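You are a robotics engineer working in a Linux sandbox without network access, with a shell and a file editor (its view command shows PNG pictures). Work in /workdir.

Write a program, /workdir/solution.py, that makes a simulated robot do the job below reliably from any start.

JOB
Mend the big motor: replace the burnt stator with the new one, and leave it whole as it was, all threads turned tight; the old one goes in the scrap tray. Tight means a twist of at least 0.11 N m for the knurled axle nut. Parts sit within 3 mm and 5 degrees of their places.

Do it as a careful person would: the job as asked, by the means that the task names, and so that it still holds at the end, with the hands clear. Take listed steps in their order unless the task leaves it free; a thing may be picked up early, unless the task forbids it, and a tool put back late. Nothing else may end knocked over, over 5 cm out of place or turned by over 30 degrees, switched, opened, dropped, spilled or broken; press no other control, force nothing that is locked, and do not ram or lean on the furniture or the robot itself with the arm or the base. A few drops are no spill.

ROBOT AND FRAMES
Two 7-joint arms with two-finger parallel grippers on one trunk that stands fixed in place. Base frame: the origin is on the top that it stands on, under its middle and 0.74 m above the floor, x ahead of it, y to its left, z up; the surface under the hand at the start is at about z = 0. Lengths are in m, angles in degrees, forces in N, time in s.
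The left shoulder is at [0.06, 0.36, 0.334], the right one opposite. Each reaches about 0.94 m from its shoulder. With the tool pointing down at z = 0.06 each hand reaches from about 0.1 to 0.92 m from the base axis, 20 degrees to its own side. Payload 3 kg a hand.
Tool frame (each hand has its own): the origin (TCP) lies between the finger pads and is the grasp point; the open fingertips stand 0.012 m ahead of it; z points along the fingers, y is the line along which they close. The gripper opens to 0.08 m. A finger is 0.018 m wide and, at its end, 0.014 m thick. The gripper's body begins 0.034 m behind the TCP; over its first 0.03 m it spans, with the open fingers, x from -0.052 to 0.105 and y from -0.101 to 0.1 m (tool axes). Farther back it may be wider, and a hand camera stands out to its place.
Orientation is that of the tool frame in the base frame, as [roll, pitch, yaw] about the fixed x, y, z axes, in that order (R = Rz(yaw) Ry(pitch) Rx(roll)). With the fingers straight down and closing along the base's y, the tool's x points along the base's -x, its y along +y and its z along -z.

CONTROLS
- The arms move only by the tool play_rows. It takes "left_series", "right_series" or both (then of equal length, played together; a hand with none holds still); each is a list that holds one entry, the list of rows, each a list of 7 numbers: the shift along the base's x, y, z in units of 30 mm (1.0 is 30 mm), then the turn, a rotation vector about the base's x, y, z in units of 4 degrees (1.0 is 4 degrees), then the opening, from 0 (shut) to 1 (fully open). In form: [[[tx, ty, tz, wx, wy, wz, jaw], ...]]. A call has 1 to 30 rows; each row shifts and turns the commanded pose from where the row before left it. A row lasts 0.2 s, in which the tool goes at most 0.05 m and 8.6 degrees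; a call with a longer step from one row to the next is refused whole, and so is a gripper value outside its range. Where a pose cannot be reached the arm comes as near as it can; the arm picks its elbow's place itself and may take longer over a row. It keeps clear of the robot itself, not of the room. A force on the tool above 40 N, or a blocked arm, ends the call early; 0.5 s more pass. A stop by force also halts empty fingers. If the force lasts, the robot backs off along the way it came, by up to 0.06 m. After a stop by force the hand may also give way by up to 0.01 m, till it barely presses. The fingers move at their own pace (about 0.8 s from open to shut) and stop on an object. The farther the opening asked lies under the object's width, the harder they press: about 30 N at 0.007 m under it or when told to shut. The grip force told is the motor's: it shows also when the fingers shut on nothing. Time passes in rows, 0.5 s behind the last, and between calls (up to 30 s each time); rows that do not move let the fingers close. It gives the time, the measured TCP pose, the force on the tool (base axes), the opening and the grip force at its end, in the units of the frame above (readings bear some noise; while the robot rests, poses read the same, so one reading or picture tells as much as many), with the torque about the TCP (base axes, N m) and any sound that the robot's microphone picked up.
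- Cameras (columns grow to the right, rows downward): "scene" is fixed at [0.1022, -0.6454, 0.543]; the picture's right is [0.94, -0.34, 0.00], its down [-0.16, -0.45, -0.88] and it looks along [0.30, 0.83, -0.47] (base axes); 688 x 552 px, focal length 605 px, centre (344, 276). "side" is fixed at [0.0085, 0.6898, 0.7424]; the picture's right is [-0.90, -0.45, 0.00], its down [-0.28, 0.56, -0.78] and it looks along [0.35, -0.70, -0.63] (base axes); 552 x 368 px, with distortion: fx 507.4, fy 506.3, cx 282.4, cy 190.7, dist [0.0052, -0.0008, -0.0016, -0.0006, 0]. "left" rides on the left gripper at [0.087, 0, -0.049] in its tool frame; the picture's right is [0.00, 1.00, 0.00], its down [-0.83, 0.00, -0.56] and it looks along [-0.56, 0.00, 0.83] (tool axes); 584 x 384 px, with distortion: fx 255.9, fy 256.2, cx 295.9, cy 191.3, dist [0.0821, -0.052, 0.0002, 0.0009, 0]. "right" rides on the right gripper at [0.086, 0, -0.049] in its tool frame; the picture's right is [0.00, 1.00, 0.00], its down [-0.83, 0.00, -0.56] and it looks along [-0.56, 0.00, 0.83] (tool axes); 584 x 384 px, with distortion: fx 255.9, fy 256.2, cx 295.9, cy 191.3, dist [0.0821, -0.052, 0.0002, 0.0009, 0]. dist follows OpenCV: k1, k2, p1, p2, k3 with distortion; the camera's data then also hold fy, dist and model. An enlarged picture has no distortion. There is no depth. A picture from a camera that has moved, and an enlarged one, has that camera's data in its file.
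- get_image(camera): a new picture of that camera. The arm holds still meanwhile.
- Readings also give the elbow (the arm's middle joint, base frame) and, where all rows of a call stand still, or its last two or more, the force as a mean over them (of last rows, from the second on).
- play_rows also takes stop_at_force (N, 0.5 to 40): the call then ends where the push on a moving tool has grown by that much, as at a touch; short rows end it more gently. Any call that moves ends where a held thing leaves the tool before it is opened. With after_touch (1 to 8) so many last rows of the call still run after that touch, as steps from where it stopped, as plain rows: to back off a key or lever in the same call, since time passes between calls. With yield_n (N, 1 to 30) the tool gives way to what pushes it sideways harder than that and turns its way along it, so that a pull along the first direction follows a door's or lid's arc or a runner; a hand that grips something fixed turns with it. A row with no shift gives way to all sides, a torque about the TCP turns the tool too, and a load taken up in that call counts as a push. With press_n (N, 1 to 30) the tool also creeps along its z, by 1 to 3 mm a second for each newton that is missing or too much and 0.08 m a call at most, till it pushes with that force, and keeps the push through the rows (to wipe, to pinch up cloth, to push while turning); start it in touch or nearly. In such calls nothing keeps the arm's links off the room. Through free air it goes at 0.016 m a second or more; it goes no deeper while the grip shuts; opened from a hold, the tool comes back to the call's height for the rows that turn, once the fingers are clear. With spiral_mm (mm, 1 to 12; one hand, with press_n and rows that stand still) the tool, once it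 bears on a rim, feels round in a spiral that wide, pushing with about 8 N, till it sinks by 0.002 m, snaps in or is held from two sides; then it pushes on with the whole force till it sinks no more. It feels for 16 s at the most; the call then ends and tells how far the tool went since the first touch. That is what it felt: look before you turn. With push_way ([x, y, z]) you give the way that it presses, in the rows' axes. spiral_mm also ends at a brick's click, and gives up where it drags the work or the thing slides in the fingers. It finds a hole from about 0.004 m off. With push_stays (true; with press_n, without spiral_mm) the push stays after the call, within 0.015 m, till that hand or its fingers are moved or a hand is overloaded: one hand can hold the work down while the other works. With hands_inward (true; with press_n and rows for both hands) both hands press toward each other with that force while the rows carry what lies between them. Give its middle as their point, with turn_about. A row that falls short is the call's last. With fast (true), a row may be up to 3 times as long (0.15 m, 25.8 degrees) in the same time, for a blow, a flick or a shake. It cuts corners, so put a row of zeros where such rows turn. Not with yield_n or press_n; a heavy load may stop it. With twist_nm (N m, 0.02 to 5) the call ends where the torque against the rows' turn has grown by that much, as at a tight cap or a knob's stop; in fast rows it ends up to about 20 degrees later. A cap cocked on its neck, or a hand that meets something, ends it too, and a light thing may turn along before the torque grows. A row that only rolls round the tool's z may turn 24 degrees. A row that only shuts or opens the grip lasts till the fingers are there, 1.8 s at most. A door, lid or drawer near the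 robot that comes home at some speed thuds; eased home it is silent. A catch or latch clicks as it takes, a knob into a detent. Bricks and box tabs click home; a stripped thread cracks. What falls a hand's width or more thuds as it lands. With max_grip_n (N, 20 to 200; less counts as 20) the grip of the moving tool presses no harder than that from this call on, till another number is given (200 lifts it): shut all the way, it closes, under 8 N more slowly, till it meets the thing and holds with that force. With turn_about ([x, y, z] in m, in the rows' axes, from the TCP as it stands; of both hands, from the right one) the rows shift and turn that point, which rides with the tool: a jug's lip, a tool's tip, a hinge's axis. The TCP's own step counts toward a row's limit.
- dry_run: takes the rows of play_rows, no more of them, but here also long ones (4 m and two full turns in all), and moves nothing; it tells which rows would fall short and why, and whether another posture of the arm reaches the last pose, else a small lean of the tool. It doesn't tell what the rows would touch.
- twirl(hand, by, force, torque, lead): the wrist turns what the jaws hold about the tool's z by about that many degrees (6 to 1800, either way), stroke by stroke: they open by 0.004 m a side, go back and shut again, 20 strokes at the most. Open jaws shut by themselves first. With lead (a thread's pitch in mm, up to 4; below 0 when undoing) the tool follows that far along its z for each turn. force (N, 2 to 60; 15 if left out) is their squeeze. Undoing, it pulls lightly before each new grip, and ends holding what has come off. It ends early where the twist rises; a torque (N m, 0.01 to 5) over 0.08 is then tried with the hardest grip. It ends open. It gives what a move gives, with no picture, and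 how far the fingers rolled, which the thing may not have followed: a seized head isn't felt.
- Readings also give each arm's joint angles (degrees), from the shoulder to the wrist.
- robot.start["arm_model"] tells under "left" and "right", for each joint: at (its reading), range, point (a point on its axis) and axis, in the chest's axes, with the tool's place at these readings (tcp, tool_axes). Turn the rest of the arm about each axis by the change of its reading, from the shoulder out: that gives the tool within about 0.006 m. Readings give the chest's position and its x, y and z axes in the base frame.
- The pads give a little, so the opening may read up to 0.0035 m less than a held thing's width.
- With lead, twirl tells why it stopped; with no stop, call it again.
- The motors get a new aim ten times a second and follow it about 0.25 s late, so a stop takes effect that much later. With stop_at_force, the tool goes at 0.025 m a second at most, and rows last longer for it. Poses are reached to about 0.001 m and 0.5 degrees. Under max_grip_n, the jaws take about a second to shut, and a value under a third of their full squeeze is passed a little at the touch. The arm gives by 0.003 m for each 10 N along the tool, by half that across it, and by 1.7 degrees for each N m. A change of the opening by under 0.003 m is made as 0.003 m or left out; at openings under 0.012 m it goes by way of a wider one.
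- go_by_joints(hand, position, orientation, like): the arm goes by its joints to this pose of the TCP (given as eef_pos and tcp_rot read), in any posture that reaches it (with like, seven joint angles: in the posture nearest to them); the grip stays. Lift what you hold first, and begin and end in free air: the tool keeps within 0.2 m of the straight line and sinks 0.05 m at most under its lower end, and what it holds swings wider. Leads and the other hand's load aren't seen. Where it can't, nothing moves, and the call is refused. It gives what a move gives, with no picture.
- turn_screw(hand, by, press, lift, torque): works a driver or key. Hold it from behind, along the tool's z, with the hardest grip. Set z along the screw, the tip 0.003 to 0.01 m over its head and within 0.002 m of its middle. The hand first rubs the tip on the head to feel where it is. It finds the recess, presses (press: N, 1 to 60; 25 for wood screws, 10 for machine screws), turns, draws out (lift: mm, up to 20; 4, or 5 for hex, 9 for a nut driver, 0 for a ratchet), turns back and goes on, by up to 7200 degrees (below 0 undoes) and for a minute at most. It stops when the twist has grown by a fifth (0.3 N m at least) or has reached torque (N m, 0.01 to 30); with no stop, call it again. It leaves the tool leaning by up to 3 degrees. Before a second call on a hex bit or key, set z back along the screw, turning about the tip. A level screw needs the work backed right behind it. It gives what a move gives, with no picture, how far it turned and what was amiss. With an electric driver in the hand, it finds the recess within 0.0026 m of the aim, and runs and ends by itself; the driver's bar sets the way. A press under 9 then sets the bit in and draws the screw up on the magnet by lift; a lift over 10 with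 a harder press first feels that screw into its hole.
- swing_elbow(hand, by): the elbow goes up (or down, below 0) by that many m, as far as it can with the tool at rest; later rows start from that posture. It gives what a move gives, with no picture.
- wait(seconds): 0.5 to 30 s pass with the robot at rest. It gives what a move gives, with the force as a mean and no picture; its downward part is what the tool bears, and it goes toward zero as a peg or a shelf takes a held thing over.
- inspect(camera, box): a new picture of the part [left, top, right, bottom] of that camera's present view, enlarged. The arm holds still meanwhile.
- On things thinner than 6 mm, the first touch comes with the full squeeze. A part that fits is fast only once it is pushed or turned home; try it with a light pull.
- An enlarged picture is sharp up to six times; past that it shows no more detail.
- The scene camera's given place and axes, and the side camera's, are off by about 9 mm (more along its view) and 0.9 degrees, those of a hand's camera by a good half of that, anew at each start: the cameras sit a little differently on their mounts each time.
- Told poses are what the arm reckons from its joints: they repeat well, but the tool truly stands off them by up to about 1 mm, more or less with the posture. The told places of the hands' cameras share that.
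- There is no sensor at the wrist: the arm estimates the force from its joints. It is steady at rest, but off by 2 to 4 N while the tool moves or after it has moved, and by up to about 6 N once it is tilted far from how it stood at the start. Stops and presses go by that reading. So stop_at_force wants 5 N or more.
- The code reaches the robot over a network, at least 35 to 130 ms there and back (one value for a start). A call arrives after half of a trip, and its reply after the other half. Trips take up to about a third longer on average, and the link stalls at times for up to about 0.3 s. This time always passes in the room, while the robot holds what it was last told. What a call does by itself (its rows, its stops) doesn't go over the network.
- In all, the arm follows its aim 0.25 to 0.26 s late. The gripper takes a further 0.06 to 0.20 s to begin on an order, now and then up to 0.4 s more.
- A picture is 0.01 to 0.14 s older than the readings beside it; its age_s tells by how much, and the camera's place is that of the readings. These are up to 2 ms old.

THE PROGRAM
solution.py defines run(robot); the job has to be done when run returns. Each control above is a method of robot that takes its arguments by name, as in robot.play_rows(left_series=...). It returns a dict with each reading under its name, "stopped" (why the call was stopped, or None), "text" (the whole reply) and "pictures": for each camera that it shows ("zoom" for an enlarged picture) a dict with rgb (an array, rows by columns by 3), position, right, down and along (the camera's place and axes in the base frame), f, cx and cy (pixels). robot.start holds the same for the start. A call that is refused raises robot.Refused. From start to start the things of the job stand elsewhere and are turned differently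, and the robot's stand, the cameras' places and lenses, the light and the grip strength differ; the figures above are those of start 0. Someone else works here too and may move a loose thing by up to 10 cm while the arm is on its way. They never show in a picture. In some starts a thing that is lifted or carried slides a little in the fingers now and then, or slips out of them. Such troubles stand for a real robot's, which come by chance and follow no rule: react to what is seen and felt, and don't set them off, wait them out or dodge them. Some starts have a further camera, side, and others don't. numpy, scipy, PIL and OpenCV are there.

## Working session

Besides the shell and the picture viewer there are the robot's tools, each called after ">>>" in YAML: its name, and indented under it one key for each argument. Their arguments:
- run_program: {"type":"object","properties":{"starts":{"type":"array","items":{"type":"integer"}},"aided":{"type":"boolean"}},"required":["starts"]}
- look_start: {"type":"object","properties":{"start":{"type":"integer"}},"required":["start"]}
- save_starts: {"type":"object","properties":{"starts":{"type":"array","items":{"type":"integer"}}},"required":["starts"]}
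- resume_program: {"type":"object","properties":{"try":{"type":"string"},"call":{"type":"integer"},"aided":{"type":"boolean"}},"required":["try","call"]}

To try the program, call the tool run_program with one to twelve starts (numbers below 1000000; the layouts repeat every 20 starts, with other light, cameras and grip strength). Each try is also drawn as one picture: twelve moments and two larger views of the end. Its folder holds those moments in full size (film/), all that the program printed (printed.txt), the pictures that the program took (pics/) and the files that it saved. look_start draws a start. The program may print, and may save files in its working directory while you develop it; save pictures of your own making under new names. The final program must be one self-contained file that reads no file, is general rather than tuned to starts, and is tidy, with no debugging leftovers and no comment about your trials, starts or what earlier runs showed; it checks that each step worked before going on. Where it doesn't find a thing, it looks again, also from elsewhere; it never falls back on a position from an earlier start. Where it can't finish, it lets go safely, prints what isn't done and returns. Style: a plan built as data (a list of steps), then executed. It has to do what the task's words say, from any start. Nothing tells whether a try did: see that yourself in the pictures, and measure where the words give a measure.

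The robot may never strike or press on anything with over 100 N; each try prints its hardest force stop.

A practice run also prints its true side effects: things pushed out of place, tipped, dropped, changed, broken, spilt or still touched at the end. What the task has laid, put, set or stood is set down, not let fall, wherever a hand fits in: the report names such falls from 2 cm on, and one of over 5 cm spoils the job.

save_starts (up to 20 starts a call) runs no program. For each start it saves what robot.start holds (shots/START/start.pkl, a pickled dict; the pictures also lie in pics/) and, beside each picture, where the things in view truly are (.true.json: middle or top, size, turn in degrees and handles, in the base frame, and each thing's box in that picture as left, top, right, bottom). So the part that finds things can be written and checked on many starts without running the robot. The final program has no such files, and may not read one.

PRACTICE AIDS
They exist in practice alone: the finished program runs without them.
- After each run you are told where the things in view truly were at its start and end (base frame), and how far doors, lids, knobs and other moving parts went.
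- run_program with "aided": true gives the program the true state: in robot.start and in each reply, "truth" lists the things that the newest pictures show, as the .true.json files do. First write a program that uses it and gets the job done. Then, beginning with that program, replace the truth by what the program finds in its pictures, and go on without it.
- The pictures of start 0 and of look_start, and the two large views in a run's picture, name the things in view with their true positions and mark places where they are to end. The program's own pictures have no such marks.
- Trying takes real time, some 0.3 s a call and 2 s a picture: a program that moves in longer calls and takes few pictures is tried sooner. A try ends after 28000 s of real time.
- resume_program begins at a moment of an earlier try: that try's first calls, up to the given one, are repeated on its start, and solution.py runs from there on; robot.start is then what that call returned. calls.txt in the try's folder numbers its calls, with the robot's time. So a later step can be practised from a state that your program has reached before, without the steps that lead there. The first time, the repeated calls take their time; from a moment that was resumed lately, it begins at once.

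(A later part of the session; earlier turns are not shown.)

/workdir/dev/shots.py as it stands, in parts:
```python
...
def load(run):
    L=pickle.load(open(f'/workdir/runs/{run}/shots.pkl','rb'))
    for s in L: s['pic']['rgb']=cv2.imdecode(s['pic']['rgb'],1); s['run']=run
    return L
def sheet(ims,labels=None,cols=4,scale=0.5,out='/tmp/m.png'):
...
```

View /workdir/runs/048_start111/film.png

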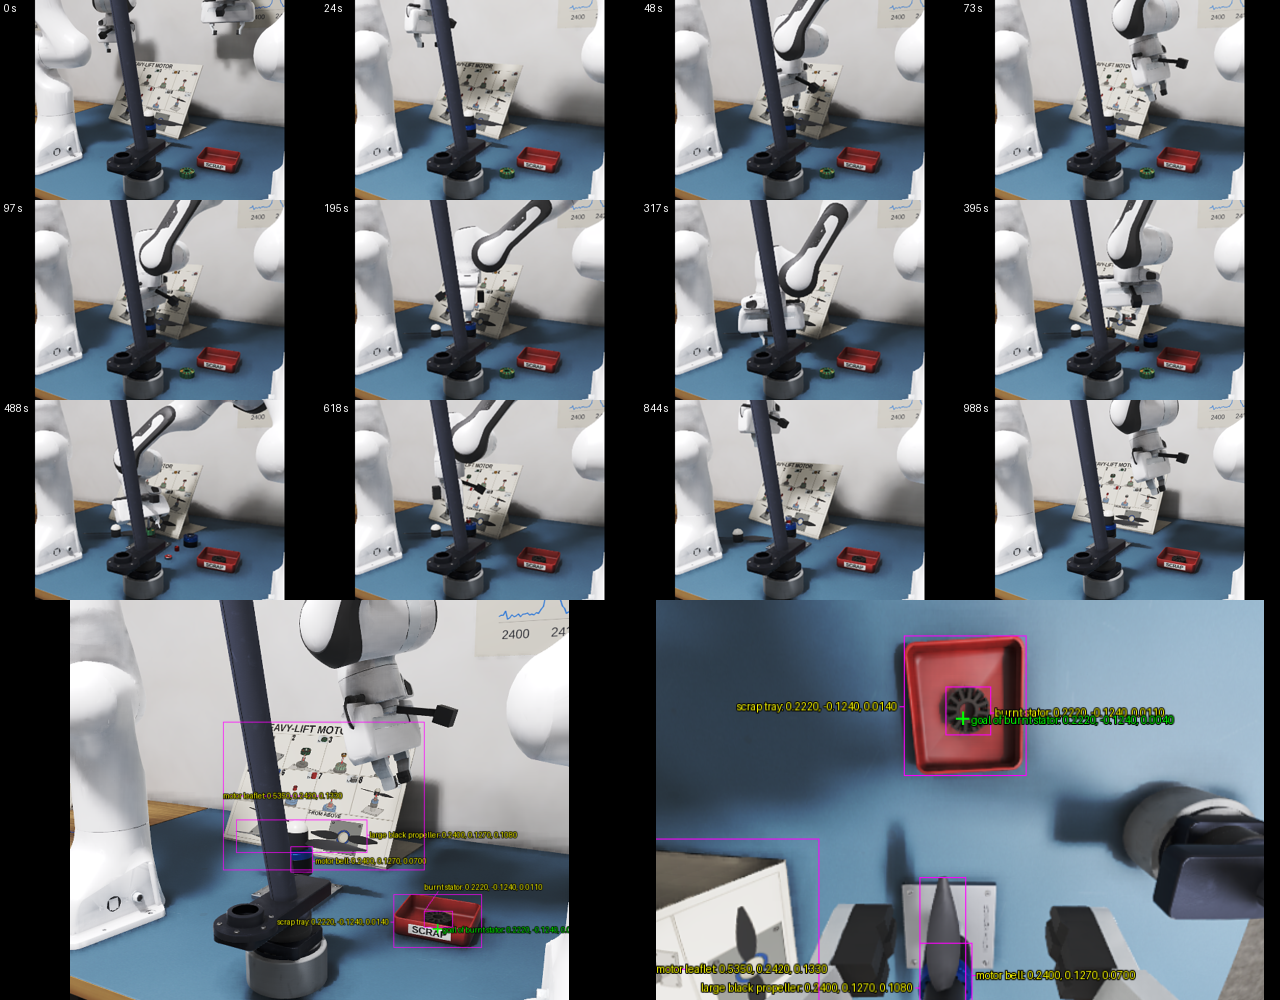

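```bash
cd /workdir/runs; awk '$1>=415 && $1<=431' 048_start111/trace.txt | cut -c1-200; cd ../dev; python3 - <<'E'
from lib import *
L=load('048_start111'); ims=[];lab=[]
for s in L:
    if 382<=s['n']<=437 and s['n'] not in (389,390,395):
        im=s['pic']['rgb']; ims.append(np.ascontiguousarray(im)); lab.append(str(s['n'])+' '+s['path'][2])
print(lab); sheet(ims,lab,4,.55)
E
grep -n "def sheet" -A8 lib.py
```

```text
 415 t= 888.0 play_rows play<move<travel<stand_at                    p=[0.2399, 0.2571, 0.1576] r=[-179.7, -36.2, -160.2] F=[0.3, -1.1, 0.5] Mz=-0.16 gap=0.0377 g=39.2 q=[42, 48, 33, 80, 3, 80, 50]  
 416 t= 889.8 play_rows play<move<travel<stand_at                    p=[0.24, 0.257, 0.0505] r=[-179.7, -36.3, -160.2] F=[0.2, -0.6, 0.1] Mz=-0.29 gap=0.0377 g=39.4 q=[43, 59, 31, 78, 0, 73, 48]  
 417 t= 892.2 play_rows play<feel<set_down<stand_at                  p=[0.2407, 0.2574, 0.0305] r=[179.6, -36.4, -159.8] F=[-0.1, -0.5, 1.0] Mz=-0.33 gap=0.0374 g=38.8 q=[44, 61, 30, 77, 0, 71, 47] st
 418 t= 893.4 play_rows play<feel<set_down<stand_at                  p=[0.2408, 0.2576, 0.03] r=[179.4, -36.6, -159.7] F=[-0.4, -0.3, 3.1] Mz=-0.21 gap=0.0374 g=38.8 q=[44, 61, 30, 77, 0, 71, 47] stop
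 419 t= 900.1 play_rows play<feel<back_off<bring                     p=[0.2395, 0.2574, 0.1502] r=[179.9, -36.0, -160.0] F=[0.3, -0.9, -0.3] Mz=-0.21 gap=0.0374 g=39.5 q=[41, 49, 33, 80, 2, 79, 49]  
 420 t= 901.4 play_rows play<feel<back_off<bring                     p=[0.24, 0.2576, 0.1621] r=[179.9, -36.0, -160.0] F=[-0.2, 0.1, 0.0] Mz=-0.13 gap=0.0374 g=39.4 q=[41, 48, 33, 80, 2, 80, 50]  
 421 dry_run 
 422 dry_run 
 423 dry_run 
 424 t= 905.6 play_rows play<move<travel<stand_at                    p=[0.2404, 0.2569, 0.232] r=[179.9, -36.0, -160.0] F=[0.7, -0.7, 0.7] Mz=-0.26 gap=0.0374 g=38.6 q=[41, 43, 35, 78, 4, 87, 51]  
 425 t= 908.6 play_rows play<move<travel<stand_at                    p=[0.3792, -0.0624, 0.2325] r=[179.9, -36.1, 140.2] F=[-0.9, -2.3, -0.3] Mz=-0.39 gap=0.0371 g=39.1 q=[7, -3, 23, 139, 39, 64, 46] 
 426 t= 911.0 play_rows play<move<travel<stand_at                    p=[0.3784, -0.0618, 0.0519] r=[179.8, -36.2, 140.5] F=[-2.6, -2.3, 1.3] Mz=-0.06 gap=0.0371 g=39.1 q=[7, 24, 25, 138, 40, 38, 35]  
 427 t= 913.2 play_rows play<feel<set_down<stand_at                  p=[0.3791, -0.0619, 0.0296] r=[-179.6, -35.9, 139.5] F=[-0.4, -2.2, 0.0] Mz=-0.31 gap=0.0371 g=39.2 q=[8, 28, 24, 137, 40, 35, 35] 
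 428 t= 914.4 play_rows play<feel<set_down<stand_at                  p=[0.3793, -0.0617, 0.0295] r=[-179.6, -36.0, 139.7] F=[-0.3, -2.1, 0.8] Mz=-0.32 gap=0.0371 g=39.1 q=[8, 28, 24, 137, 40, 36, 35] 
 429 t= 916.0 play_rows stand<set_gap<let_go<set_down                p=[0.3793, -0.0617, 0.0295] r=[-179.6, -36.0, 139.7] F=[-0.5, -2.3, 0.0] Mz=-0.31 gap=0.0461 g=0.0 q=[8, 28, 24, 137, 40, 36, 35]  
 430 t= 917.6 play_rows play<move<let_go<set_down                    p=[0.3787, -0.062, 0.077] r=[-179.6, -36.0, 139.6] F=[-0.1, -1.3, -0.9] Mz=-0.46 gap=0.0461 g=0.0 q=[7, 19, 25, 139, 40, 41, 37]  
 431 inspect 
['382 measure', '387 find', '388 measure', '400 measure', '431 measure', '437 measure']
```

```bash
cd /workdir/dev; grep -rn "def sheet" -A10 *.py | head -14; ls ../runs/048_start111/film; python3 - <<'E'
from PIL import Image, ImageDraw
import glob
fs=sorted(glob.glob('/workdir/runs/048_start111/film/*.png'))
im=Image.open(fs[0]); print(im.size)
W,H=im.size; box=(int(.25*W),int(.25*H),int(.8*W),int(.85*H))
M=Image.new('RGB',(1400,840))
for i,f in enumerate(fs[:12]):
    im=Image.open(f).convert('RGB').crop(box).resize((350,280)); ImageDraw.Draw(im).text((3,3),f.split('/')[-1],fill='red'); M.paste(im,(i%4*350,i//4*280))
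M.save('/tmp/m.png')
E
```

```text
shots.py:6:def sheet(ims,labels=None,cols=4,scale=0.5,out='/tmp/m.png'):
shots.py-7-    ims=[cv2.resize(i,None,fx=scale,fy=scale,interpolation=cv2.INTER_AREA if scale<1 else cv2.INTER_CUBIC) for i in ims]
shots.py-8-    h=max(i.shape[0] for i in ims);w=max(i.shape[1] for i in ims);rows=(len(ims)+cols-1)//cols
shots.py-9-    W=np.zeros((h*rows,w*min(cols,len(ims)),3),np.uint8)
shots.py-10-    for k,i in enumerate(ims):
shots.py-11-        i=i.copy()
shots.py-12-        if labels: cv2.putText(i,labels[k],(3,13),0,0.42,(0,0,0),3);cv2.putText(i,labels[k],(3,13),0,0.42,(255,255,0),1)
shots.py-13-        W[h*(k//cols):h*(k//cols)+i.shape[0],w*(k%cols):w*(k%cols)+i.shape[1]]=i
shots.py-14-    cv2.imwrite(out,W[...,::-1])
shots.py-15-if __name__=='__main__':
shots.py-16-    L=load(sys.argv[1]);a,b=int(sys.argv[2]),int(sys.argv[3]);L=[s for s in L if a<=s['n']<=b]
00_0s.png
01_24s.png
02_48s.png
03_73s.png
04_97s.png
05_195s.png
06_317s.png
07_395s.png
08_488s.png
09_618s.png
10_844s.png
11_988s.png
(640, 400)
```

View /tmp/m.png

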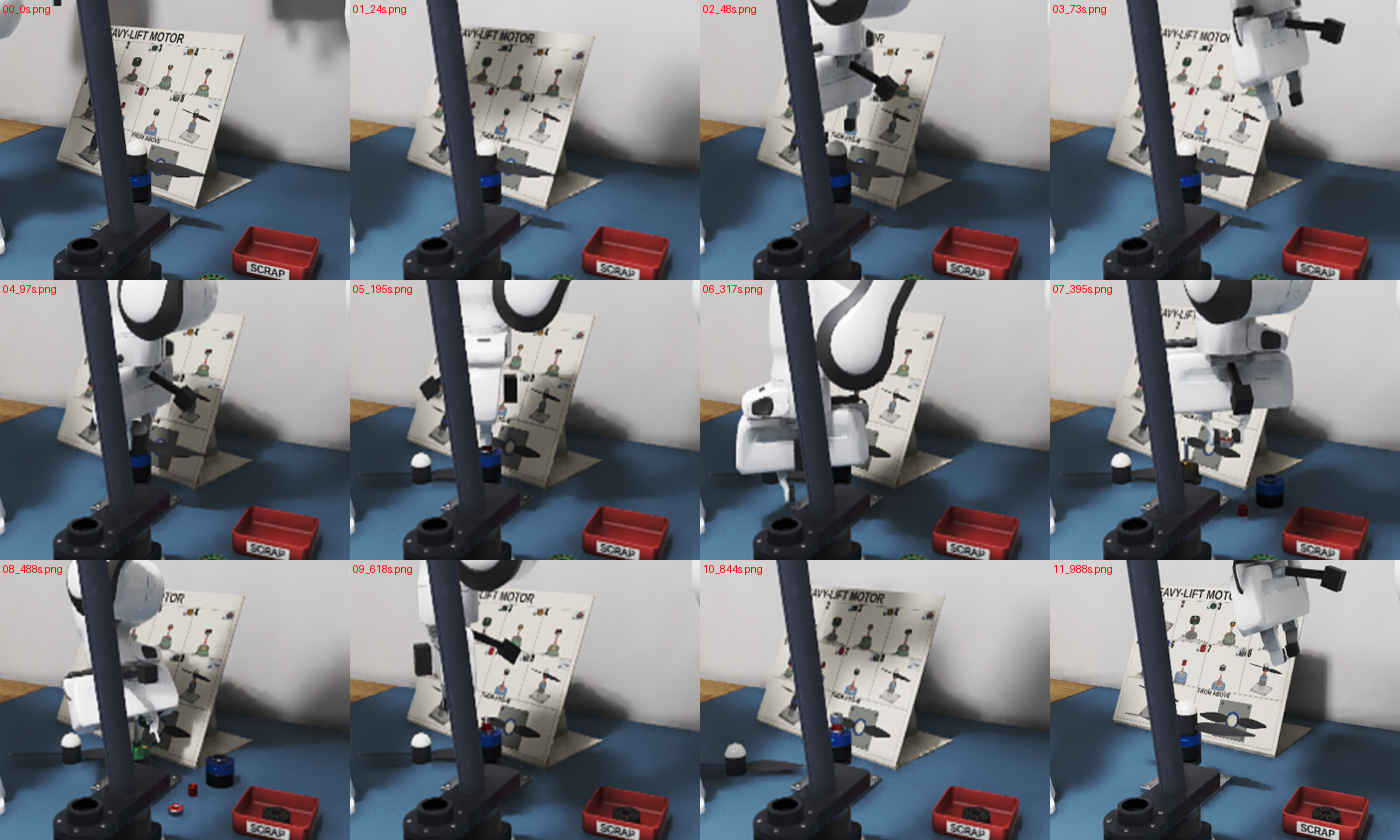

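```bash
cd /workdir/runs; sed -n '/^step 9/,/^step 10/p' 048_start113/log.txt | grep -av "\.measure" | cut -c1-130 | awk '/None None/{c++; next} {if(c)print "   (",c,"misses)"; c=0; print}' | head -50; grep -a -n "^step" 048_start113/log.txt | tr '\n' ' ' | sed 's/: [a-z][a-z ]*/ /g'; echo; awk '{split($2,a,"="); t=(a[2]==""?$3:a[2])+0; if($2 ~ /^t=/){ if(t-l>25) print t-l, substr($0,1,260); l=t}}' 048_start134/trace.txt
```

```text
step 9: take off the bell
  .place 157 bell (array([0.2403, 0.1276, 0.07  ]), 2, 0, True) None
  bell: it slipped out of the fingers
  looking for the bell
  .place 171 bell (array([0.2403, 0.1276, 0.0954]), -2, 180, True) None
  .place 172 bell (array([0.2403, 0.1276, 0.0959]), -5, 180, True) None
   ( 1 misses)
  .place 178 bell (array([0.2403, 0.1276, 0.0923]), -4, 180, True) None
   ( 1 misses)
  looking for the bell
  .place 189 bell (array([0.2403, 0.1276, 0.0951]), -1, 180, True) None
   ( 2 misses)
  .place 195 bell (array([0.2403, 0.1276, 0.0924]), -3, 180, True) None
  .place 201 bell (array([0.2403, 0.1276, 0.1015]), -8, 0, True) None
  .place 202 bell (array([0.2403, 0.1276, 0.101 ]), 4, 0, True) None
   ( 1 misses)
  .place 208 bell (array([0.2403, 0.1276, 0.0926]), -1, 180, True) None
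  .place 211 bell (array([0.2403, 0.1276, 0.0924]), -2, 180, True) None
  .place 217 bell (array([0.2403, 0.1276, 0.0998]), -3, 0, True) None
  .place 218 bell (array([0.2403, 0.1276, 0.099 ]), -1, 0, True) None
  .place 223 bell (array([0.2403, 0.1276, 0.0927]), -4, 180, True) None
  .place 226 bell (array([0.2403, 0.1276, 0.0934]), 53, 8, True) None
  .place 232 bell (array([0.2403, 0.1276, 0.083 ]), -9, 0, True) None
  .place 233 bell (array([0.2403, 0.1276, 0.0814]), -14, 0, True) None
   ( 1 misses)
  .place 239 bell (array([0.2403, 0.1276, 0.0849]), -37, 0, True) None
  .place 243 bell (array([0.2403, 0.1276, 0.1007]), 4, 180, True) None
   ( 1 misses)
  looking for the bell
  .place 254 bell (array([0.2403, 0.1276, 0.0965]), -3, 180, True) None
   ( 1 misses)
  .place 256 bell (array([0.2403, 0.1276, 0.1136]), 1, 180, True) None
  .place 260 bell (array([0.2403, 0.1276, 0.0925]), 1, 180, True) None
   ( 1 misses)
  looking for the bell
  .place 271 bell (array([0.2403, 0.1276, 0.096 ]), -3, 180, True) None
  .place 272 bell (array([0.2403, 0.1276, 0.095 ]), -1, 180, True) None
   ( 1 misses)
  .place 277 bell (array([0.2403, 0.1276, 0.09  ]), 72, 173, True) None
  .place 281 bell (array([0.2403, 0.1276, 0.0929]), -3, 180, True) None
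   ( 2 misses)
  .place 289 bell (array([0.2403, 0.1276, 0.0975]), 3, 0, True) None
  .place 294 bell (array([0.2403, 0.1276, 0.0962]), -7, 0, True) None
  .place 300 bell (array([0.2403, 0.1276, 0.1013]), -2, 0, True) None
  .place 301 bell (array([0.2403, 0.1276, 0.101 ]), -1, 0, True) None
   ( 1 misses)
  .place 307 bell (array([0.2403, 0.1276, 0.0923]), 0, 180, True) None
  .place 310 bell (array([0.2403, 0.1276, 0.0923]), 0, 180, True) None
  .place 316 bell (array([0.2403, 0.1276, 0.0866]), -11, 0, True) None
  .place 317 bell (array([0.2403, 0.1276, 0.0907]), 0, 0, True) None
1:step 1 2:step 2 4:step 3 7:step 4 8:step 5 14:step 6 20:step 7 26:step 8 32:step 9 171:step 10 177:step 11 183:step 12 189:step 13 196:step 14 203:step 15 210:step 16 217:step 17 224:step 18 234:step 19 243:step 20 246:step 21 
65.1  107 t= 182.0 twirl     twirl<run_thread<fetch<bring                 p=[0.1916, 0.2273, 0.1135] r=[179.4, 0.2, -9.9] F=[-1.4, -1.0, 1.1] Mz=0.04 gap=0.0332 g=0.2 q=[-87, -28, 164, 115, 11, 38, -100]  
65.8  109 t= 249.0 twirl     twirl<run_thread<fetch<bring                 p=[0.1907, 0.2274, 0.1151] r=[180.0, 0.9, -9.8] F=[-1.8, -0.6, 1.5] Mz=0.14 gap=0.034 g=0.1 q=[-74, -30, 150, 115, 24, 40, -109]  
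69.4  111 t= 319.6 twirl     twirl<run_thread<fetch<bring                 p=[0.1908, 0.2276, 0.1164] r=[-180.0, 1.0, -9.6] F=[-1.8, 0.4, -0.2] Mz=0.06 gap=0.034 g=0.1 q=[-74, -30, 150, 115, 24, 40, -109]  
71.5  113 t= 392.3 twirl     twirl<run_thread<fetch<bring                 p=[0.1909, 0.2274, 0.1168] r=[179.6, 0.0, -9.0] F=[0.0, -0.6, 2.8] Mz=0.21 gap=0.034 g=0.0 q=[-77, -29, 154, 115, 19, 39, -106]  
71.6  115 t= 465.1 twirl     twirl<run_thread<fetch<bring                 p=[0.1913, 0.2274, 0.119] r=[179.7, 0.6, 0.8] F=[-2.2, 0.2, 1.4] Mz=0.12 gap=0.034 g=0.1 q=[-82, -28, 159, 115, 16, 39, -114]  
40  117 t= 506.3 twirl     twirl<run_thread<fetch<bring                 p=[0.1911, 0.2273, 0.1253] r=[180.0, 0.0, 70.9] F=[-1.4, -0.6, 1.9] Mz=0.17 gap=0.0212 g=33.0 q=[-81, -27, 158, 115, 15, 39, -183] it has come off its thread and is still held 
68.8  357 t= 907.1 twirl     twirl<run_thread<mount<bring                 p=[0.1918, 0.2273, 0.117] r=[179.7, -0.2, -80.7] F=[0.3, -1.2, 2.8] Mz=-0.05 gap=0.0328 g=0.0 q=[-67, -33, 143, 114, 29, 42, -41]  
62.3  359 t= 970.6 twirl     twirl<run_thread<mount<bring                 p=[0.1915, 0.2274, 0.1165] r=[179.9, 0.4, -87.8] F=[-0.1, -0.9, 0.6] Mz=-0.01 gap=0.0332 g=0.1 q=[-67, -32, 144, 115, 29, 41, -34]  
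62.7  361 t=1034.5 twirl     twirl<run_thread<mount<bring                 p=[0.1915, 0.2275, 0.1157] r=[179.4, 0.4, -77.5] F=[-2.9, -0.5, 2.6] Mz=0.18 gap=0.0336 g=0.1 q=[-64, -34, 140, 114, 33, 42, -47]  
69.6  363 t=1105.3 twirl     twirl<run_thread<mount<bring                 p=[0.1914, 0.2274, 0.1129] r=[-179.8, -0.3, -78.6] F=[0.4, -0.9, 0.5] Mz=0.1 gap=0.0328 g=0.2 q=[-68, -33, 144, 114, 28, 41, -42]  
63.9  365 t=1170.5 twirl     twirl<run_thread<mount<bring                 p=[0.1914, 0.2274, 0.1124] r=[179.4, -0.5, -80.5] F=[-1.5, 1.1, 2.2] Mz=0.12 gap=0.0328 g=0.1 q=[-69, -32, 145, 114, 27, 41, -40] the twist at the wrist rose to the torque asked for 
```

```bash
cd /workdir/runs; sed -n '/^step 9/,/^step 10/p' 048_start113/log.txt | grep -av "\.measure" | cut -c1-130 | tail -14; awk '$1>=157 && $1<=166' 048_start113/trace.txt | cut -c1-250;  cd ../dev; python3 - <<'E'
from lib import *
L=load('048_start113'); ims=[];lab=[]
for s in L:
    if s['n'] in (157,171,178,201,208,226,239,243,277,294):
        im=s['pic']['rgb']; ims.append(np.ascontiguousarray(im)); lab.append(str(s['n'])+' '+s['path'][2])
print(lab); sheet(ims,lab,4,.6)
E
```

```text
  .place 363 bell None None
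  .place 364 bell None None
  .place 365 bell None None
  .place 769 bell None None
  bell: it slipped out of the fingers
  looking for the bell
  .place 786 bell (array([0.2403, 0.1276, 0.0658]), 1, 0, True) None
  .place 787 bell None None
  .place 788 bell None None
  .place 793 bell (array([0.2403, 0.1276, 0.07  ]), 1, 0, True) None
  .place 798 bell (array([0.2403, 0.1276, 0.07  ]), 1, 0, True) None
  .in_hand bell (array([0., 0., 0.]), np.float64(0.0))
  .place 812 bell (array([0.2472, 0.2422, 0.02  ]), -50, 0, False) None
step 10: take off the bearing
 157 inspect 
 158 t= 348.8 play_rows stand<set_gap<lower_round<reach_round        p=[0.2406, 0.128, 0.1407] r=[-179.9, 0.0, -90.1] F=[-1.3, -0.4, -1.4] Mz=0.03 gap=0.0777 g=0.0 q=[29, 17, 39, 132, -19, 35, -6]  
 159 t= 350.0 play_rows play<move<lower_round<reach_round            p=[0.2408, 0.1279, 0.1329] r=[-179.9, 0.0, -90.2] F=[-1.3, 0.3, 0.3] Mz=-0.01 gap=0.0777 g=0.0 q=[29, 18, 38, 132, -20, 34, -5]  
 160 t= 353.6 play_rows play<feel<lower_round<reach_round            p=[0.2403, 0.128, 0.0847] r=[-179.9, -0.1, -90.1] F=[-0.3, 0.7, -0.9] Mz=0.06 gap=0.0777 g=0.1 q=[34, 25, 32, 131, -28, 29, 0]  
 161 t= 355.2 play_rows stand<set_gap<shut_on<fetch                  p=[0.2406, 0.1279, 0.0837] r=[-179.9, -0.1, -90.1] F=[-0.4, -0.1, -0.5] Mz=0.03 gap=0.0494 g=41.7 q=[34, 25, 32, 131, -28, 29, 0]  
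 162 t= 359.9 play_rows play<feel<lift<fetch                         p=[0.2403, 0.1272, 0.1563] r=[-179.9, -0.1, -90.2] F=[-0.3, 0.3, -1.7] Mz=0.02 gap=0.0179 g=0.1 q=[28, 14, 40, 133, -16, 36, -8] stopped in row 19 (right hand): the held thing left 
 163 t= 361.5 play_rows stand<set_gap<back_off<bring                 p=[0.2403, 0.1272, 0.1563] r=[-179.9, -0.1, -90.2] F=[-0.4, 0.3, -1.8] Mz=0.02 gap=0.027 g=0.1 q=[28, 14, 40, 133, -16, 36, -8]  
 164 t= 362.6 play_rows play<feel<back_off<bring                     p=[0.2399, 0.1275, 0.1613] r=[-179.9, 0.0, -90.2] F=[-0.5, -1.6, -1.2] Mz=0.02 gap=0.027 g=0.1 q=[27, 14, 41, 133, -15, 37, -9]  
 165 dry_run 
 166 dry_run 
['157 measure', '171 measure', '178 measure', '201 measure', '208 measure', '226 measure', '239 measure', '243 measure', '277 measure', '294 measure']
```

View /tmp/m.png

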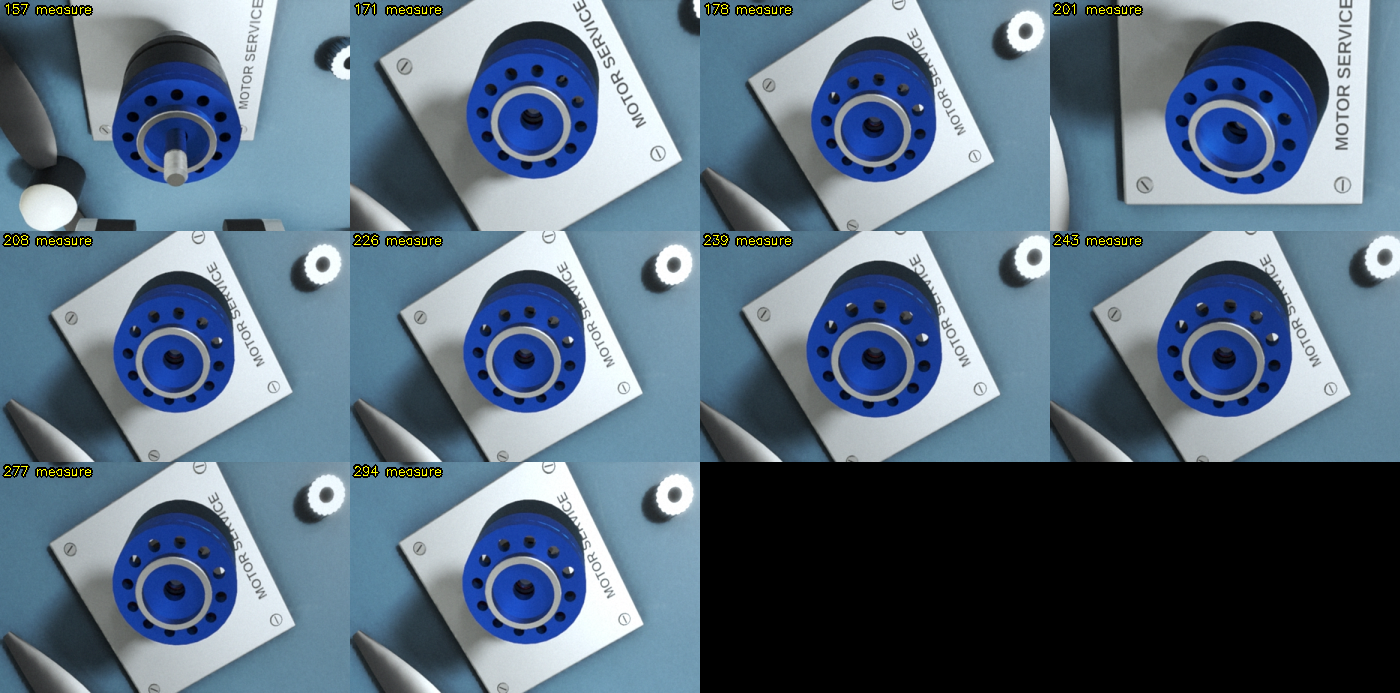

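```bash
cd /workdir/dev; cat src/50_eyes.py
```

```text
def round_edge(half, z, *margins):
    return np.vstack([rectangle(half, z, 5, margin)[:, 0] for margin in margins])


def across_leaflet(z, ys, before=0.0):
    return np.array([[z / LEAFLET_SLOPE - before, side * y, z] for y in ys for side in (-1, 1)])


PLATE_MARKS = [("motor", round_edge(PLATE_HALF, PLATE_TOP, -0.006)), ("table", round_edge(PLATE_HALF, 0, 0.008))]
MOTOR_MARKS = [*PLATE_MARKS, ("near_blue", ring(0.012, 0.08, 6))]   # the bell shows only from the side
TRAY_MARKS = [("red", round_edge(TRAY_HALF, TRAY_RIM, -0.002, -0.006)),
              ("not_red", round_edge(TRAY_HALF, TRAY_RIM, 0.002, 0.006))]
LEAFLET_MARKS = [("table", across_leaflet(0, np.arange(0.02, 0.21, 0.03), 0.008)),
                 ("grey", across_leaflet(0.012, np.arange(0.02, 0.21, 0.03))),
                 ("grey", across_leaflet(0.03, (0.19, 0.2))), ("table", across_leaflet(0.03, (0.22, 0.23)))]
STRETCH = 0.24             # of table that one view of a search spans
SURE, FAINT = 0.5, 0.36    # scores of a match that needs no second thought, and of the poorest that counts


def shifts_within(reach, step, zs=(0,)):
    steps = np.arange(-reach, reach, step)
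    return np.stack(np.meshgrid(steps, steps, zs), axis=-1).reshape(-1, 3)


def on_sight_line(view, point, z):
    return point + (point - view.position) * (z - point[2]) / (point[2] - view.position[2])


class Eyes:
    """Finds and measures things with the hand camera."""

    def __init__(self, arm, bench):
        self.arm, self.bench = arm, bench
        self.correction = np.zeros(6)   # of the camera's place and axes
        self.white = None               # the camera's colour cast
        self.lens = None                # the camera's data, in the tool frame
        self.overviews = []

    def wide(self, in_the_way):
        """The camera's whole view, down to the first of these points of the tool frame."""
        picture = self.arm.call("get_image", camera="right")["pictures"]["right"]
        point, axes = self.arm.point, self.arm.axes
        if self.lens is None:
            self.lens = {**picture, **{name: picture[name] @ axes for name in ("right", "down", "along")},
                         "position": (picture["position"] - point) @ axes}
            light = View(picture, self.correction).light[picture["rgb"].max(axis=-1) < 240]
            brightest = light[light.min(axis=1) >= np.percentile(light.min(axis=1), 97)]
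            self.white = np.median(brightest - brightest[:, 1:2], axis=0)
        view = View(picture, self.correction, self.white)
        view.frame[1] = view.project(point + in_the_way[in_the_way[:, 2] > 0] @ axes.T)[:, 1].min() - 10
        return view

    def close(self, point, size):
        """An enlarged view that spans size at a point."""
        whole, point = View(self.lens, self.correction), (point - self.arm.point) @ self.arm.axes
        extent = whole.frame * np.clip(size * whole.scale(point) / whole.frame[1], 1 / 6, 1)
        corner = np.clip(whole.project(point) - extent / 2, 0, whole.frame - extent)
        reply = self.arm.call("inspect", camera="right", box=[int(v) for v in (*corner, *(corner + extent))])
        return View(reply["pictures"]["zoom"], self.correction, self.white)

    # ---- the table

    def survey(self):
        """Find the bare table, the leaflet and the tray in the overviews; give about where the motor is."""
        bench = self.bench
        for view in self.overviews:
            view.aim(self.correction)
        bench.table = table = TableMap(self.overviews, (0.35, 0.05), 0.6, 0.004)
        before_robot = table.cells[..., 0] > 0.1
        motor = table.best_place(MOTOR_MARKS, range(-90, 90, 10), before_robot)[1].centre
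        at_hand = table.distance_from(motor[:2] if bench.axle is None else bench.axle) < WORK_RADIUS
        bench.tray = table.best_place(TRAY_MARKS, range(-90, 90, 5), at_hand)[1]
        off_the_wall = table.cells[..., 0] < table.far_edge - LEAFLET_HALF[0]
        score, leaflet = table.best_place(LEAFLET_MARKS, range(-60, 61, 2), at_hand & before_robot & off_the_wall)
        bench.leaflet = leaflet if score > 0.5 else None
        return motor

    def locate(self, marks, point, reach, in_the_way):
        """Where the thing with these marks is, if it is in view within reach of a point."""
        table = TableMap([self.wide(in_the_way)], point, reach + 0.09, 0.0015)
        score, place = table.best_place(marks, range(-90, 90, 3), table.distance_from(point[:2]) < reach)
        return place if score > 0.78 else None

    def sees_tray(self, in_the_way):
        """Whether what shows of the tray's rim is where it should be."""
        view, tray = self.wide(in_the_way), self.bench.tray
        marks = [(view.colours[colour], tray.centre + points @ tray.axes.T) for colour, points in TRAY_MARKS]
        return all(view.read(mask, points).sum() >= 0.5 * view.shows(points).sum() for mask, points in marks)

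    # ---- the motor

    def set_motor(self, axle, plate_yaw, propeller_yaw):
        bench = self.bench
        bench.axle, bench.plate_yaw = axle, plate_yaw
        bench.home_yaw = {part: plate_yaw for part in LOOKS} | {PROPELLER: propeller_yaw}
        bench.places = {part: bench.on_axle(part) for part in OLD_MOTOR}

    def fit_motor(self, views, plate_yaw):
        """Fit the motor and the camera's errors together: to the plate, then to the propeller as well."""
        plate, propeller = rectangle(PLATE_HALF, PLATE_TOP, 24), {view: np.zeros((0, 2, 3)) for view in views}
        z = self.bench.on_axle(PROPELLER).centre[2]

        def edges_of(view, values):
            x, y, plate_yaw, propeller_yaw, *correction = values
            view.aim(np.array(correction))
            return np.vstack([placed(plate, [x, y, 0], turn("z", plate_yaw)),
                              placed(propeller[view], [x, y, z], turn("z", propeller_yaw))])

        spread = np.array([0.01, 0.01, 10, 3, 0.006, 0.006, 0.01, 0.01, 0.01, 0.01])
        values = [*self.bench.axle, plate_yaw, 0, *self.correction]
        values, _ = fit_edges(views, edges_of, values, spread, (36, 36, 20, 10, 5), shade=np.array([1.0, 0, -1]))
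        centre = np.array([*values[:2], z])
        axes = Match(views[0], PROPELLER, centre).spun(centre, np.eye(3))
        values[3] = bearing_of(axes[:, 0])
        for view in views:
            propeller[view] = np.vstack([outline(PROPELLER, (view.position - centre) @ axes)[0], blade_edges()])
        return fit_edges(views, edges_of, values, spread, (8, 5, 3, 2))

    def calibrate(self, views):
        """Find the axle and correct the camera; tell whether the views fit well enough."""
        fits = [self.fit_motor(views, self.bench.plate_yaw + more) for more in range(0, 180, 30)]
        values, share = max(fits, key=lambda fit: fit[1])
        if share < 0.55:
            return False
        self.correction = values[4:]
        self.set_motor(values[:2], *values[2:4])
        self.survey()
        return True

    # ---- the parts

    def guesses(self, part, view, point, reach, tips):
        """The ways in which a part may rest where a point shows, in groups: by its tip, and on the motor."""
        def at(underside, tip, yaw=0.0):
            return Place(on_sight_line(view, point, underside + part.half_height(tip)), yaw, tip)

        ends, step = (0,) if part.two_sided else (0, 180), round(0.15 / part.radius)
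        groups = [[at(z, tip) for z in (0, PLATE_TOP)] for tip in ends]
        groups += [[at(TRAY_FLOOR, tip, yaw) for yaw in range(0, 180 if tip == 90 and part.two_sided else 360, step)]
                   for tip in tips if tip <= 90 or not part.two_sided]
        high = [at(z, tip) for z in np.arange(0.049, AXLE_TOP + 0.005, 0.008) for tip in ends]
        high = [guess for guess in high if np.linalg.norm(guess.centre[:2] - self.bench.axle) < reach + FLANGE_RADIUS]
        return [*groups, high]

    def place_of(self, part, view, sighting):
        """The place of a sighted part, put right to what it rests on; none if no part can be there."""
        bench, axes = self.bench, sighting.axes
        tip = np.degrees(np.arccos(np.clip(axes[2, 2], -1, 1)))
        if abs(wrap(tip, 90)) < 7:
            tip = 90 * round(tip / 90)
        yaw = bearing_of(axes[:, 1]) - 90
        if tip % 180:
            yaw = snapped(bearing_of(axes[:, 2]), yaw, 180 * (part is PROPELLER))[0]
        place = Place(sighting.centre, yaw, tip, score=sighting.score - 0.04 * (bool(tip % 180) + bool(tip % 90)))
        place = place.flipped if part.two_sided and tip > 90 else place
        underside = place.centre[2] - part.half_height(tip)
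        from_axle = np.linalg.norm(place.centre[:2] - bench.axle)
        if from_axle < 0.004 and underside > 0.04:
            seated = abs(underside - part.seat) < 0.0025
            return replace(place, centre=bench.on_axle(part, None if seated else underside).centre, mounted=True)
        # Its distance shows poorly, so it is taken to rest on what lies under it.
        level = bench.level_at(on_sight_line(view, place.centre, PLATE_TOP / 2 + part.half_height(tip)))
        level *= not tip % 90 or underside > level / 2
        if abs(underside - level) < 0.012 and not (part is PROPELLER and tip > 90):
            place = replace(place, centre=on_sight_line(view, place.centre, level + part.half_height(tip)))
        through_axle = from_axle < part.radius and underside < AXLE_TOP - 0.01
        supported = level - 0.012 < underside < (AXLE_TOP + 0.01 if from_axle < 0.06 else 0.04)
        return place if supported and not through_axle and bench.could_hold(part, place.centre) else None

    def best_match(self, part, place, view):
        """The likeliest place of a part that is about at a place: as it was, elsewhere on the axle, or fallen."""
        match, found = Match(view, part, place.centre), []
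        threaded = [self.bench.on_axle(part, z) for z in np.arange(part.seat, AXLE_TOP + 0.002, 0.002)]
        threaded = [guess for guess in threaded
                    if np.linalg.norm(on_sight_line(view, place.centre, guess.centre[2]) - guess.centre) < 0.025]
        reach = max(0.012, part.radius)
        fallen = self.guesses(part, view, place.centre, reach, (25, 60, 90, 120, 155))
        for group in filter(None, [[place], threaded[:1], threaded[1:], *fallen]):
            for peak in islice(match.peaks(group, shifts_within(0.002 if group[0].mounted else reach, 0.0007)), 1):
                found.append(self.place_of(part, view, match.fitted(peak.centre, peak.axes)))
            if found and found[0] and found[0].score > SURE and not found[0].tip:
                break
        return max(filter(None, found), key=lambda seen: seen.score, default=None)

    def measure(self, part, place):
        """Where exactly a part is, if it is about at a place; on the grey plate the nut shows best in a wide view."""
        close_up = 0.15 if part is PROPELLER else max(0.06, 4 * part.radius)
        for size, least in [(close_up, FAINT)] + [(STRETCH, SURE)] * (part is NUT):
            seen = self.best_match(part, place, self.close(place.centre, size))
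            if seen and seen.score > least:
                # Only one end of the nut takes the thread, so keep track of which is which.
                return seen.flipped if part is NUT and seen.axes[:, 2] @ place.axes[:, 2] < -0.2 else seen
        return None

    def find(self, part, point):
        """Where a part seems to be in the stretch of table round a point; the likeliest place first."""
        point, reach = np.array([*point, 0]), 0.13
        view = self.close(point, STRETCH)
        guesses = list(chain(*self.guesses(part, view, point, reach, [90])))
        peaks = Match(view, part, point).peaks(guesses, shifts_within(reach, 0.001))
        peaks = (peak for peak in peaks if self.bench.could_hold(part, peak.centre))
        found = [self.measure(part, peak) for peak in islice(peaks, 3)]
        return sorted(filter(None, found), key=lambda seen: -seen.score)

    def in_hand(self, part, grip):
        """How a held part sits in the fingers now; none if it is not seen there."""
        point, hand = self.arm.point, self.arm.axes
        centre, axes = point + hand @ grip.offset, hand @ grip.axes
        view = self.close(centre, 0.13 if part is PROPELLER else max(0.05, 3.6 * part.radius))
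        match = Match(view, part, centre)
        slides = centre + shifts_within(0.003, 0.0005, np.arange(-0.012, 0.004, 0.0005))
        sighting = match.fitted(slides[match.scores(slides, axes, False).argmax()], axes, sweep=15)
        # Its distance shows poorly, and it slides downward rather than sideways.
        sight, aside = sighting.centre - view.position, (sighting.centre - centre)[:2]
        seen = sighting.centre - sight * (aside @ sight[:2]) / (sight[:2] @ sight[:2] + 0.12 * sight @ sight)
        offset = (seen - point) @ hand * [1, 0, 1]
        swing = Rotation.from_matrix(axes.T @ sighting.axes).as_rotvec(degrees=True)
        if sighting.score < FAINT:
            return None
        if np.hypot(*swing[:2]) < 3:
            swing[:2] = 0
        slid = np.linalg.norm(offset - grip.offset) > 0.0015
        return Grip(offset if slid else grip.offset, grip.axes @ Rotation.from_rotvec(swing, degrees=True).as_matrix())
```

```bash
cd /workdir/dev; cat src/40_vision.py | sed -n '/^class Match/,$p'; sed -n '/^LOOKS/,/^}/p' src/40_vision.py; sed -n '/^def outline/,/^def /p' src/40_vision.py | head -40
```

```text
class Match:
    """Matches the edges and the colour of a part to a view."""

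    def __init__(self, view, part, point):
        self.view, self.part = view, part
        self.scale = view.scale(point)
        self.maps = view.edge_maps(max(0.7, 0.0003 * self.scale))

    def model(self, centre, axes, details):
        """The edges and the coloured points that are in the view; details are blades and slots."""
        eye = (self.view.position - centre) @ axes
        edges, tints = outline(self.part, eye)
        if self.part is NUT and abs(axes[2, 2]) < 0.5:
            edges = np.vstack([edges, knurl_edges(bearing_of(eye))])
        if details and self.part in (BURNT_STATOR, NEW_STATOR) and abs(eye[2]) > 0.6 * np.hypot(*eye[:2]):
            edges = np.vstack([edges, slot_edges(np.sign(eye[2]) * self.part.height / 2)])
        if details and self.part is PROPELLER:
            body, blade = (np.float32(self.view.project(centre + spots[:, 0] @ axes.T))
                           for spots in (edges[:48], blade_edges()))
            free = [cv2.pointPolygonTest(body, pixel, False) < 0 for pixel in blade]
            edges = np.vstack([edges, blade_edges()[free]])
        tints = [(colour, points[self.view.shows(centre + points @ axes.T)]) for colour, points in tints]
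        return edges[self.view.shows(centre + edges[:, 0] @ axes.T)], [tint for tint in tints if len(tint[1])]

    def scores(self, centres, axes, details=True):
        """How well the part matches, from 0 to 1, with its middle at each of the centres."""
        view, middle = self.view, centres.mean(axis=0)
        edges, tints = self.model(middle, axes, details)
        if len(edges) < 20 or not tints:
            return np.zeros(len(centres))
        scores = np.max([view.read(view.colours[colour], centres[:, None] + points @ axes.T).mean(axis=1)
                         for colour, points in tints], axis=0)
        likely = scores > 0.3
        direction = np.rint(bearing_of(view.normals(placed(edges, middle, axes)).T) / 15).astype(int) % 12
        clear = view.read(self.maps, centres[likely, None] + edges[:, 0] @ axes.T, direction)
        # A bare outline or an odd tilt is easily mimicked, so then no stretch of edge may be missing.
        poorest = ndimage.uniform_filter1d(clear, 14, mode="wrap").min(axis=1, initial=1)
        weight = 0.3 * (len(tints) == 1 if abs(axes[2, 2]) < 0.5 else abs(axes[2, 2]) < 0.97)
        scores[likely] = ((1 - weight) * clear.mean(axis=1) + weight * poorest) * np.minimum(1, scores[likely] + 0.2)
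        return scores * likely

    def spun(self, centre, axes, sweep=90):
        """The propeller's axes, turned as its blades show."""
        return max((turn("z", yaw) @ axes for yaw in np.arange(-sweep, sweep, 1.5)),
                   key=lambda turned: self.scores(centre[None], turned)[0])

    def indexed(self, centre, axes):
        """The axes, turned as the part's teeth or holes show, if it has any that face the camera."""
        sight = self.view.position - centre
        facing = sight @ axes[:, 2] / np.linalg.norm(sight)
        if not LOOKS[self.part].dotted or (abs(facing) if self.part.two_sided else facing) < 0.5:
            return axes
        radius, depth, sign = LOOKS[self.part].dotted
        points = centre + ring(radius, np.sign(facing) * (self.part.height / 2 - depth), 180) @ axes.T
        wave = np.fft.fft(sign * self.view.read(self.view.light[..., 1], points))[12]
        return axes @ turn("z", -np.angle(wave, deg=True) / 12)

    def fitted(self, centre, axes, sweep=90):
        """The sighting that a rough match leads to."""
        if self.part is PROPELLER:
            axes = self.spun(centre, axes, sweep if axes[2, 2] > 0.8 else 15)
        for reach in (0.002, 0.0012, 0.0009, 0.0006)[int(axes[2, 2] > 0.97):]:
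            axes = self.indexed(centre, axes)
            edges = self.model(centre, axes, True)[0]
            if len(edges) < 20:
                return Sighting(0.0, centre, axes)

            def turned(values):
                return axes @ Rotation.from_rotvec(values[3:], degrees=True).as_matrix()

            values, _ = fit_edges([self.view], lambda _, values: placed(edges, centre + values[:3], turned(values)),
                                  np.zeros(6), np.array([0.003] * 3 + [4] * 3), [max(2.0, reach * self.scale)])
            centre, axes = centre + values[:3], turned(values)
        return Sighting(self.scores(centre[None], axes)[0], centre, axes)

    def peaks(self, guesses, shifts):
        """Matches among the guessed places, each with all the shifts: the best, then the best elsewhere, and so on."""
        scores = np.array([self.scores(guess.centre + shifts, guess.axes, details=False) for guess in guesses])
        while scores.max() > 0.15:
            row, column = np.unravel_index(scores.argmax(), scores.shape)
            yield replace(guesses[row], centre=guesses[row].centre + shifts[column])
            scores[:, np.linalg.norm(shifts - shifts[column], axis=1) < 1.5 * self.part.radius] = 0
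LOOKS = {
    PROPELLER: Looks(("grey", 0.017, 0.011), ("dark", 0.03), ((0.0193, 0.017),)),
    NUT: Looks(("grey", 0.0075, 0), ("grey", 0.006), ((0.0108, 0), (0.00435, 0))),
    SPACER: Looks(("red", 0.0062, 0), ("red", 0.007), ((0.008, 0.0003), (0.0044, 0.0008))),
    BELL: Looks(("blue", 0.023, 0.005), ("blue", 0.012), ((0.025, 0.005), (0.0153, 0), (0.0127, 0)),
                dotted=(0.019, 0.005, -1)),
    BEARING: Looks(("red", 0.0083, 0), ("grey", 0.004), ((0.012, 0.0003), (0.0102, 0), (0.0064, 0))),
    COLLAR: Looks(("yellow", 0.0088, 0), ("yellow", 0.004), ((0.010, 0.0003), (0.00735, 0.0008))),
    BURNT_STATOR: Looks(("brown", 0.009, 0), ("brown", 0.007), *STATOR_EDGES),
    NEW_STATOR: Looks(("green", 0.009, 0), ("green", 0.007), *STATOR_EDGES),
}
def outline(part, eye):
    """What shows of a part from a point in its own axes: its edges, and colours with points that have them."""
    looks, top = LOOKS[part], part.height / 2
    profile = [(part.radius, part.height - 0.0003), *(DOME if part is PROPELLER else looks.circles[:1])]
    edges = silhouette(np.vstack([ring(radius, top - depth, 48) for radius, depth in profile]), eye)
    facing, end, aside = bearing_of(eye), np.sign(eye[2]), np.hypot(*eye[:2])
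    side_colour, depth = looks.side
    side = side_colour, np.vstack([arc(part.radius, top - depth + more, facing, 40)[:, 0] for more in (-0.002, 0.002)])
    if abs(eye[2]) < top + 0.25 * aside:
        return edges, [side]
    looks = looks if end > 0 or part.two_sided else UNDERSIDES[part]
    circles = [arc(radius, end * (top - depth), facing, 180 if number else 80)
               for number, (radius, depth) in enumerate(looks.circles)]
    colour, radius, depth = looks.face
    face = ring(radius, end * (top - depth), 12)
    # A shiny end may mirror a lamp or the table.
    instead = side if side_colour == colour and aside > 0.5 * abs(eye[2]) else ("glare", face)
    return np.vstack([edges, *circles]), [(colour, face), instead]


@dataclass(frozen=True, order=True)
class Sighting:
    score: float
    centre: np.ndarray = field(compare=False)
    axes: np.ndarray = field(compare=False)


class Match:
    """Matches the edges and the colour of a part to a view."""

    def __init__(self, view, part, point):
        self.view, self.part = view, part
        self.scale = view.scale(point)
        self.maps = view.edge_maps(max(0.7, 0.0003 * self.scale))

    def model(self, centre, axes, details):
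        """The edges and the coloured points that are in the view; details are blades and slots."""
        eye = (self.view.position - centre) @ axes
        edges, tints = outline(self.part, eye)
        if self.part is NUT and abs(axes[2, 2]) < 0.5:
```

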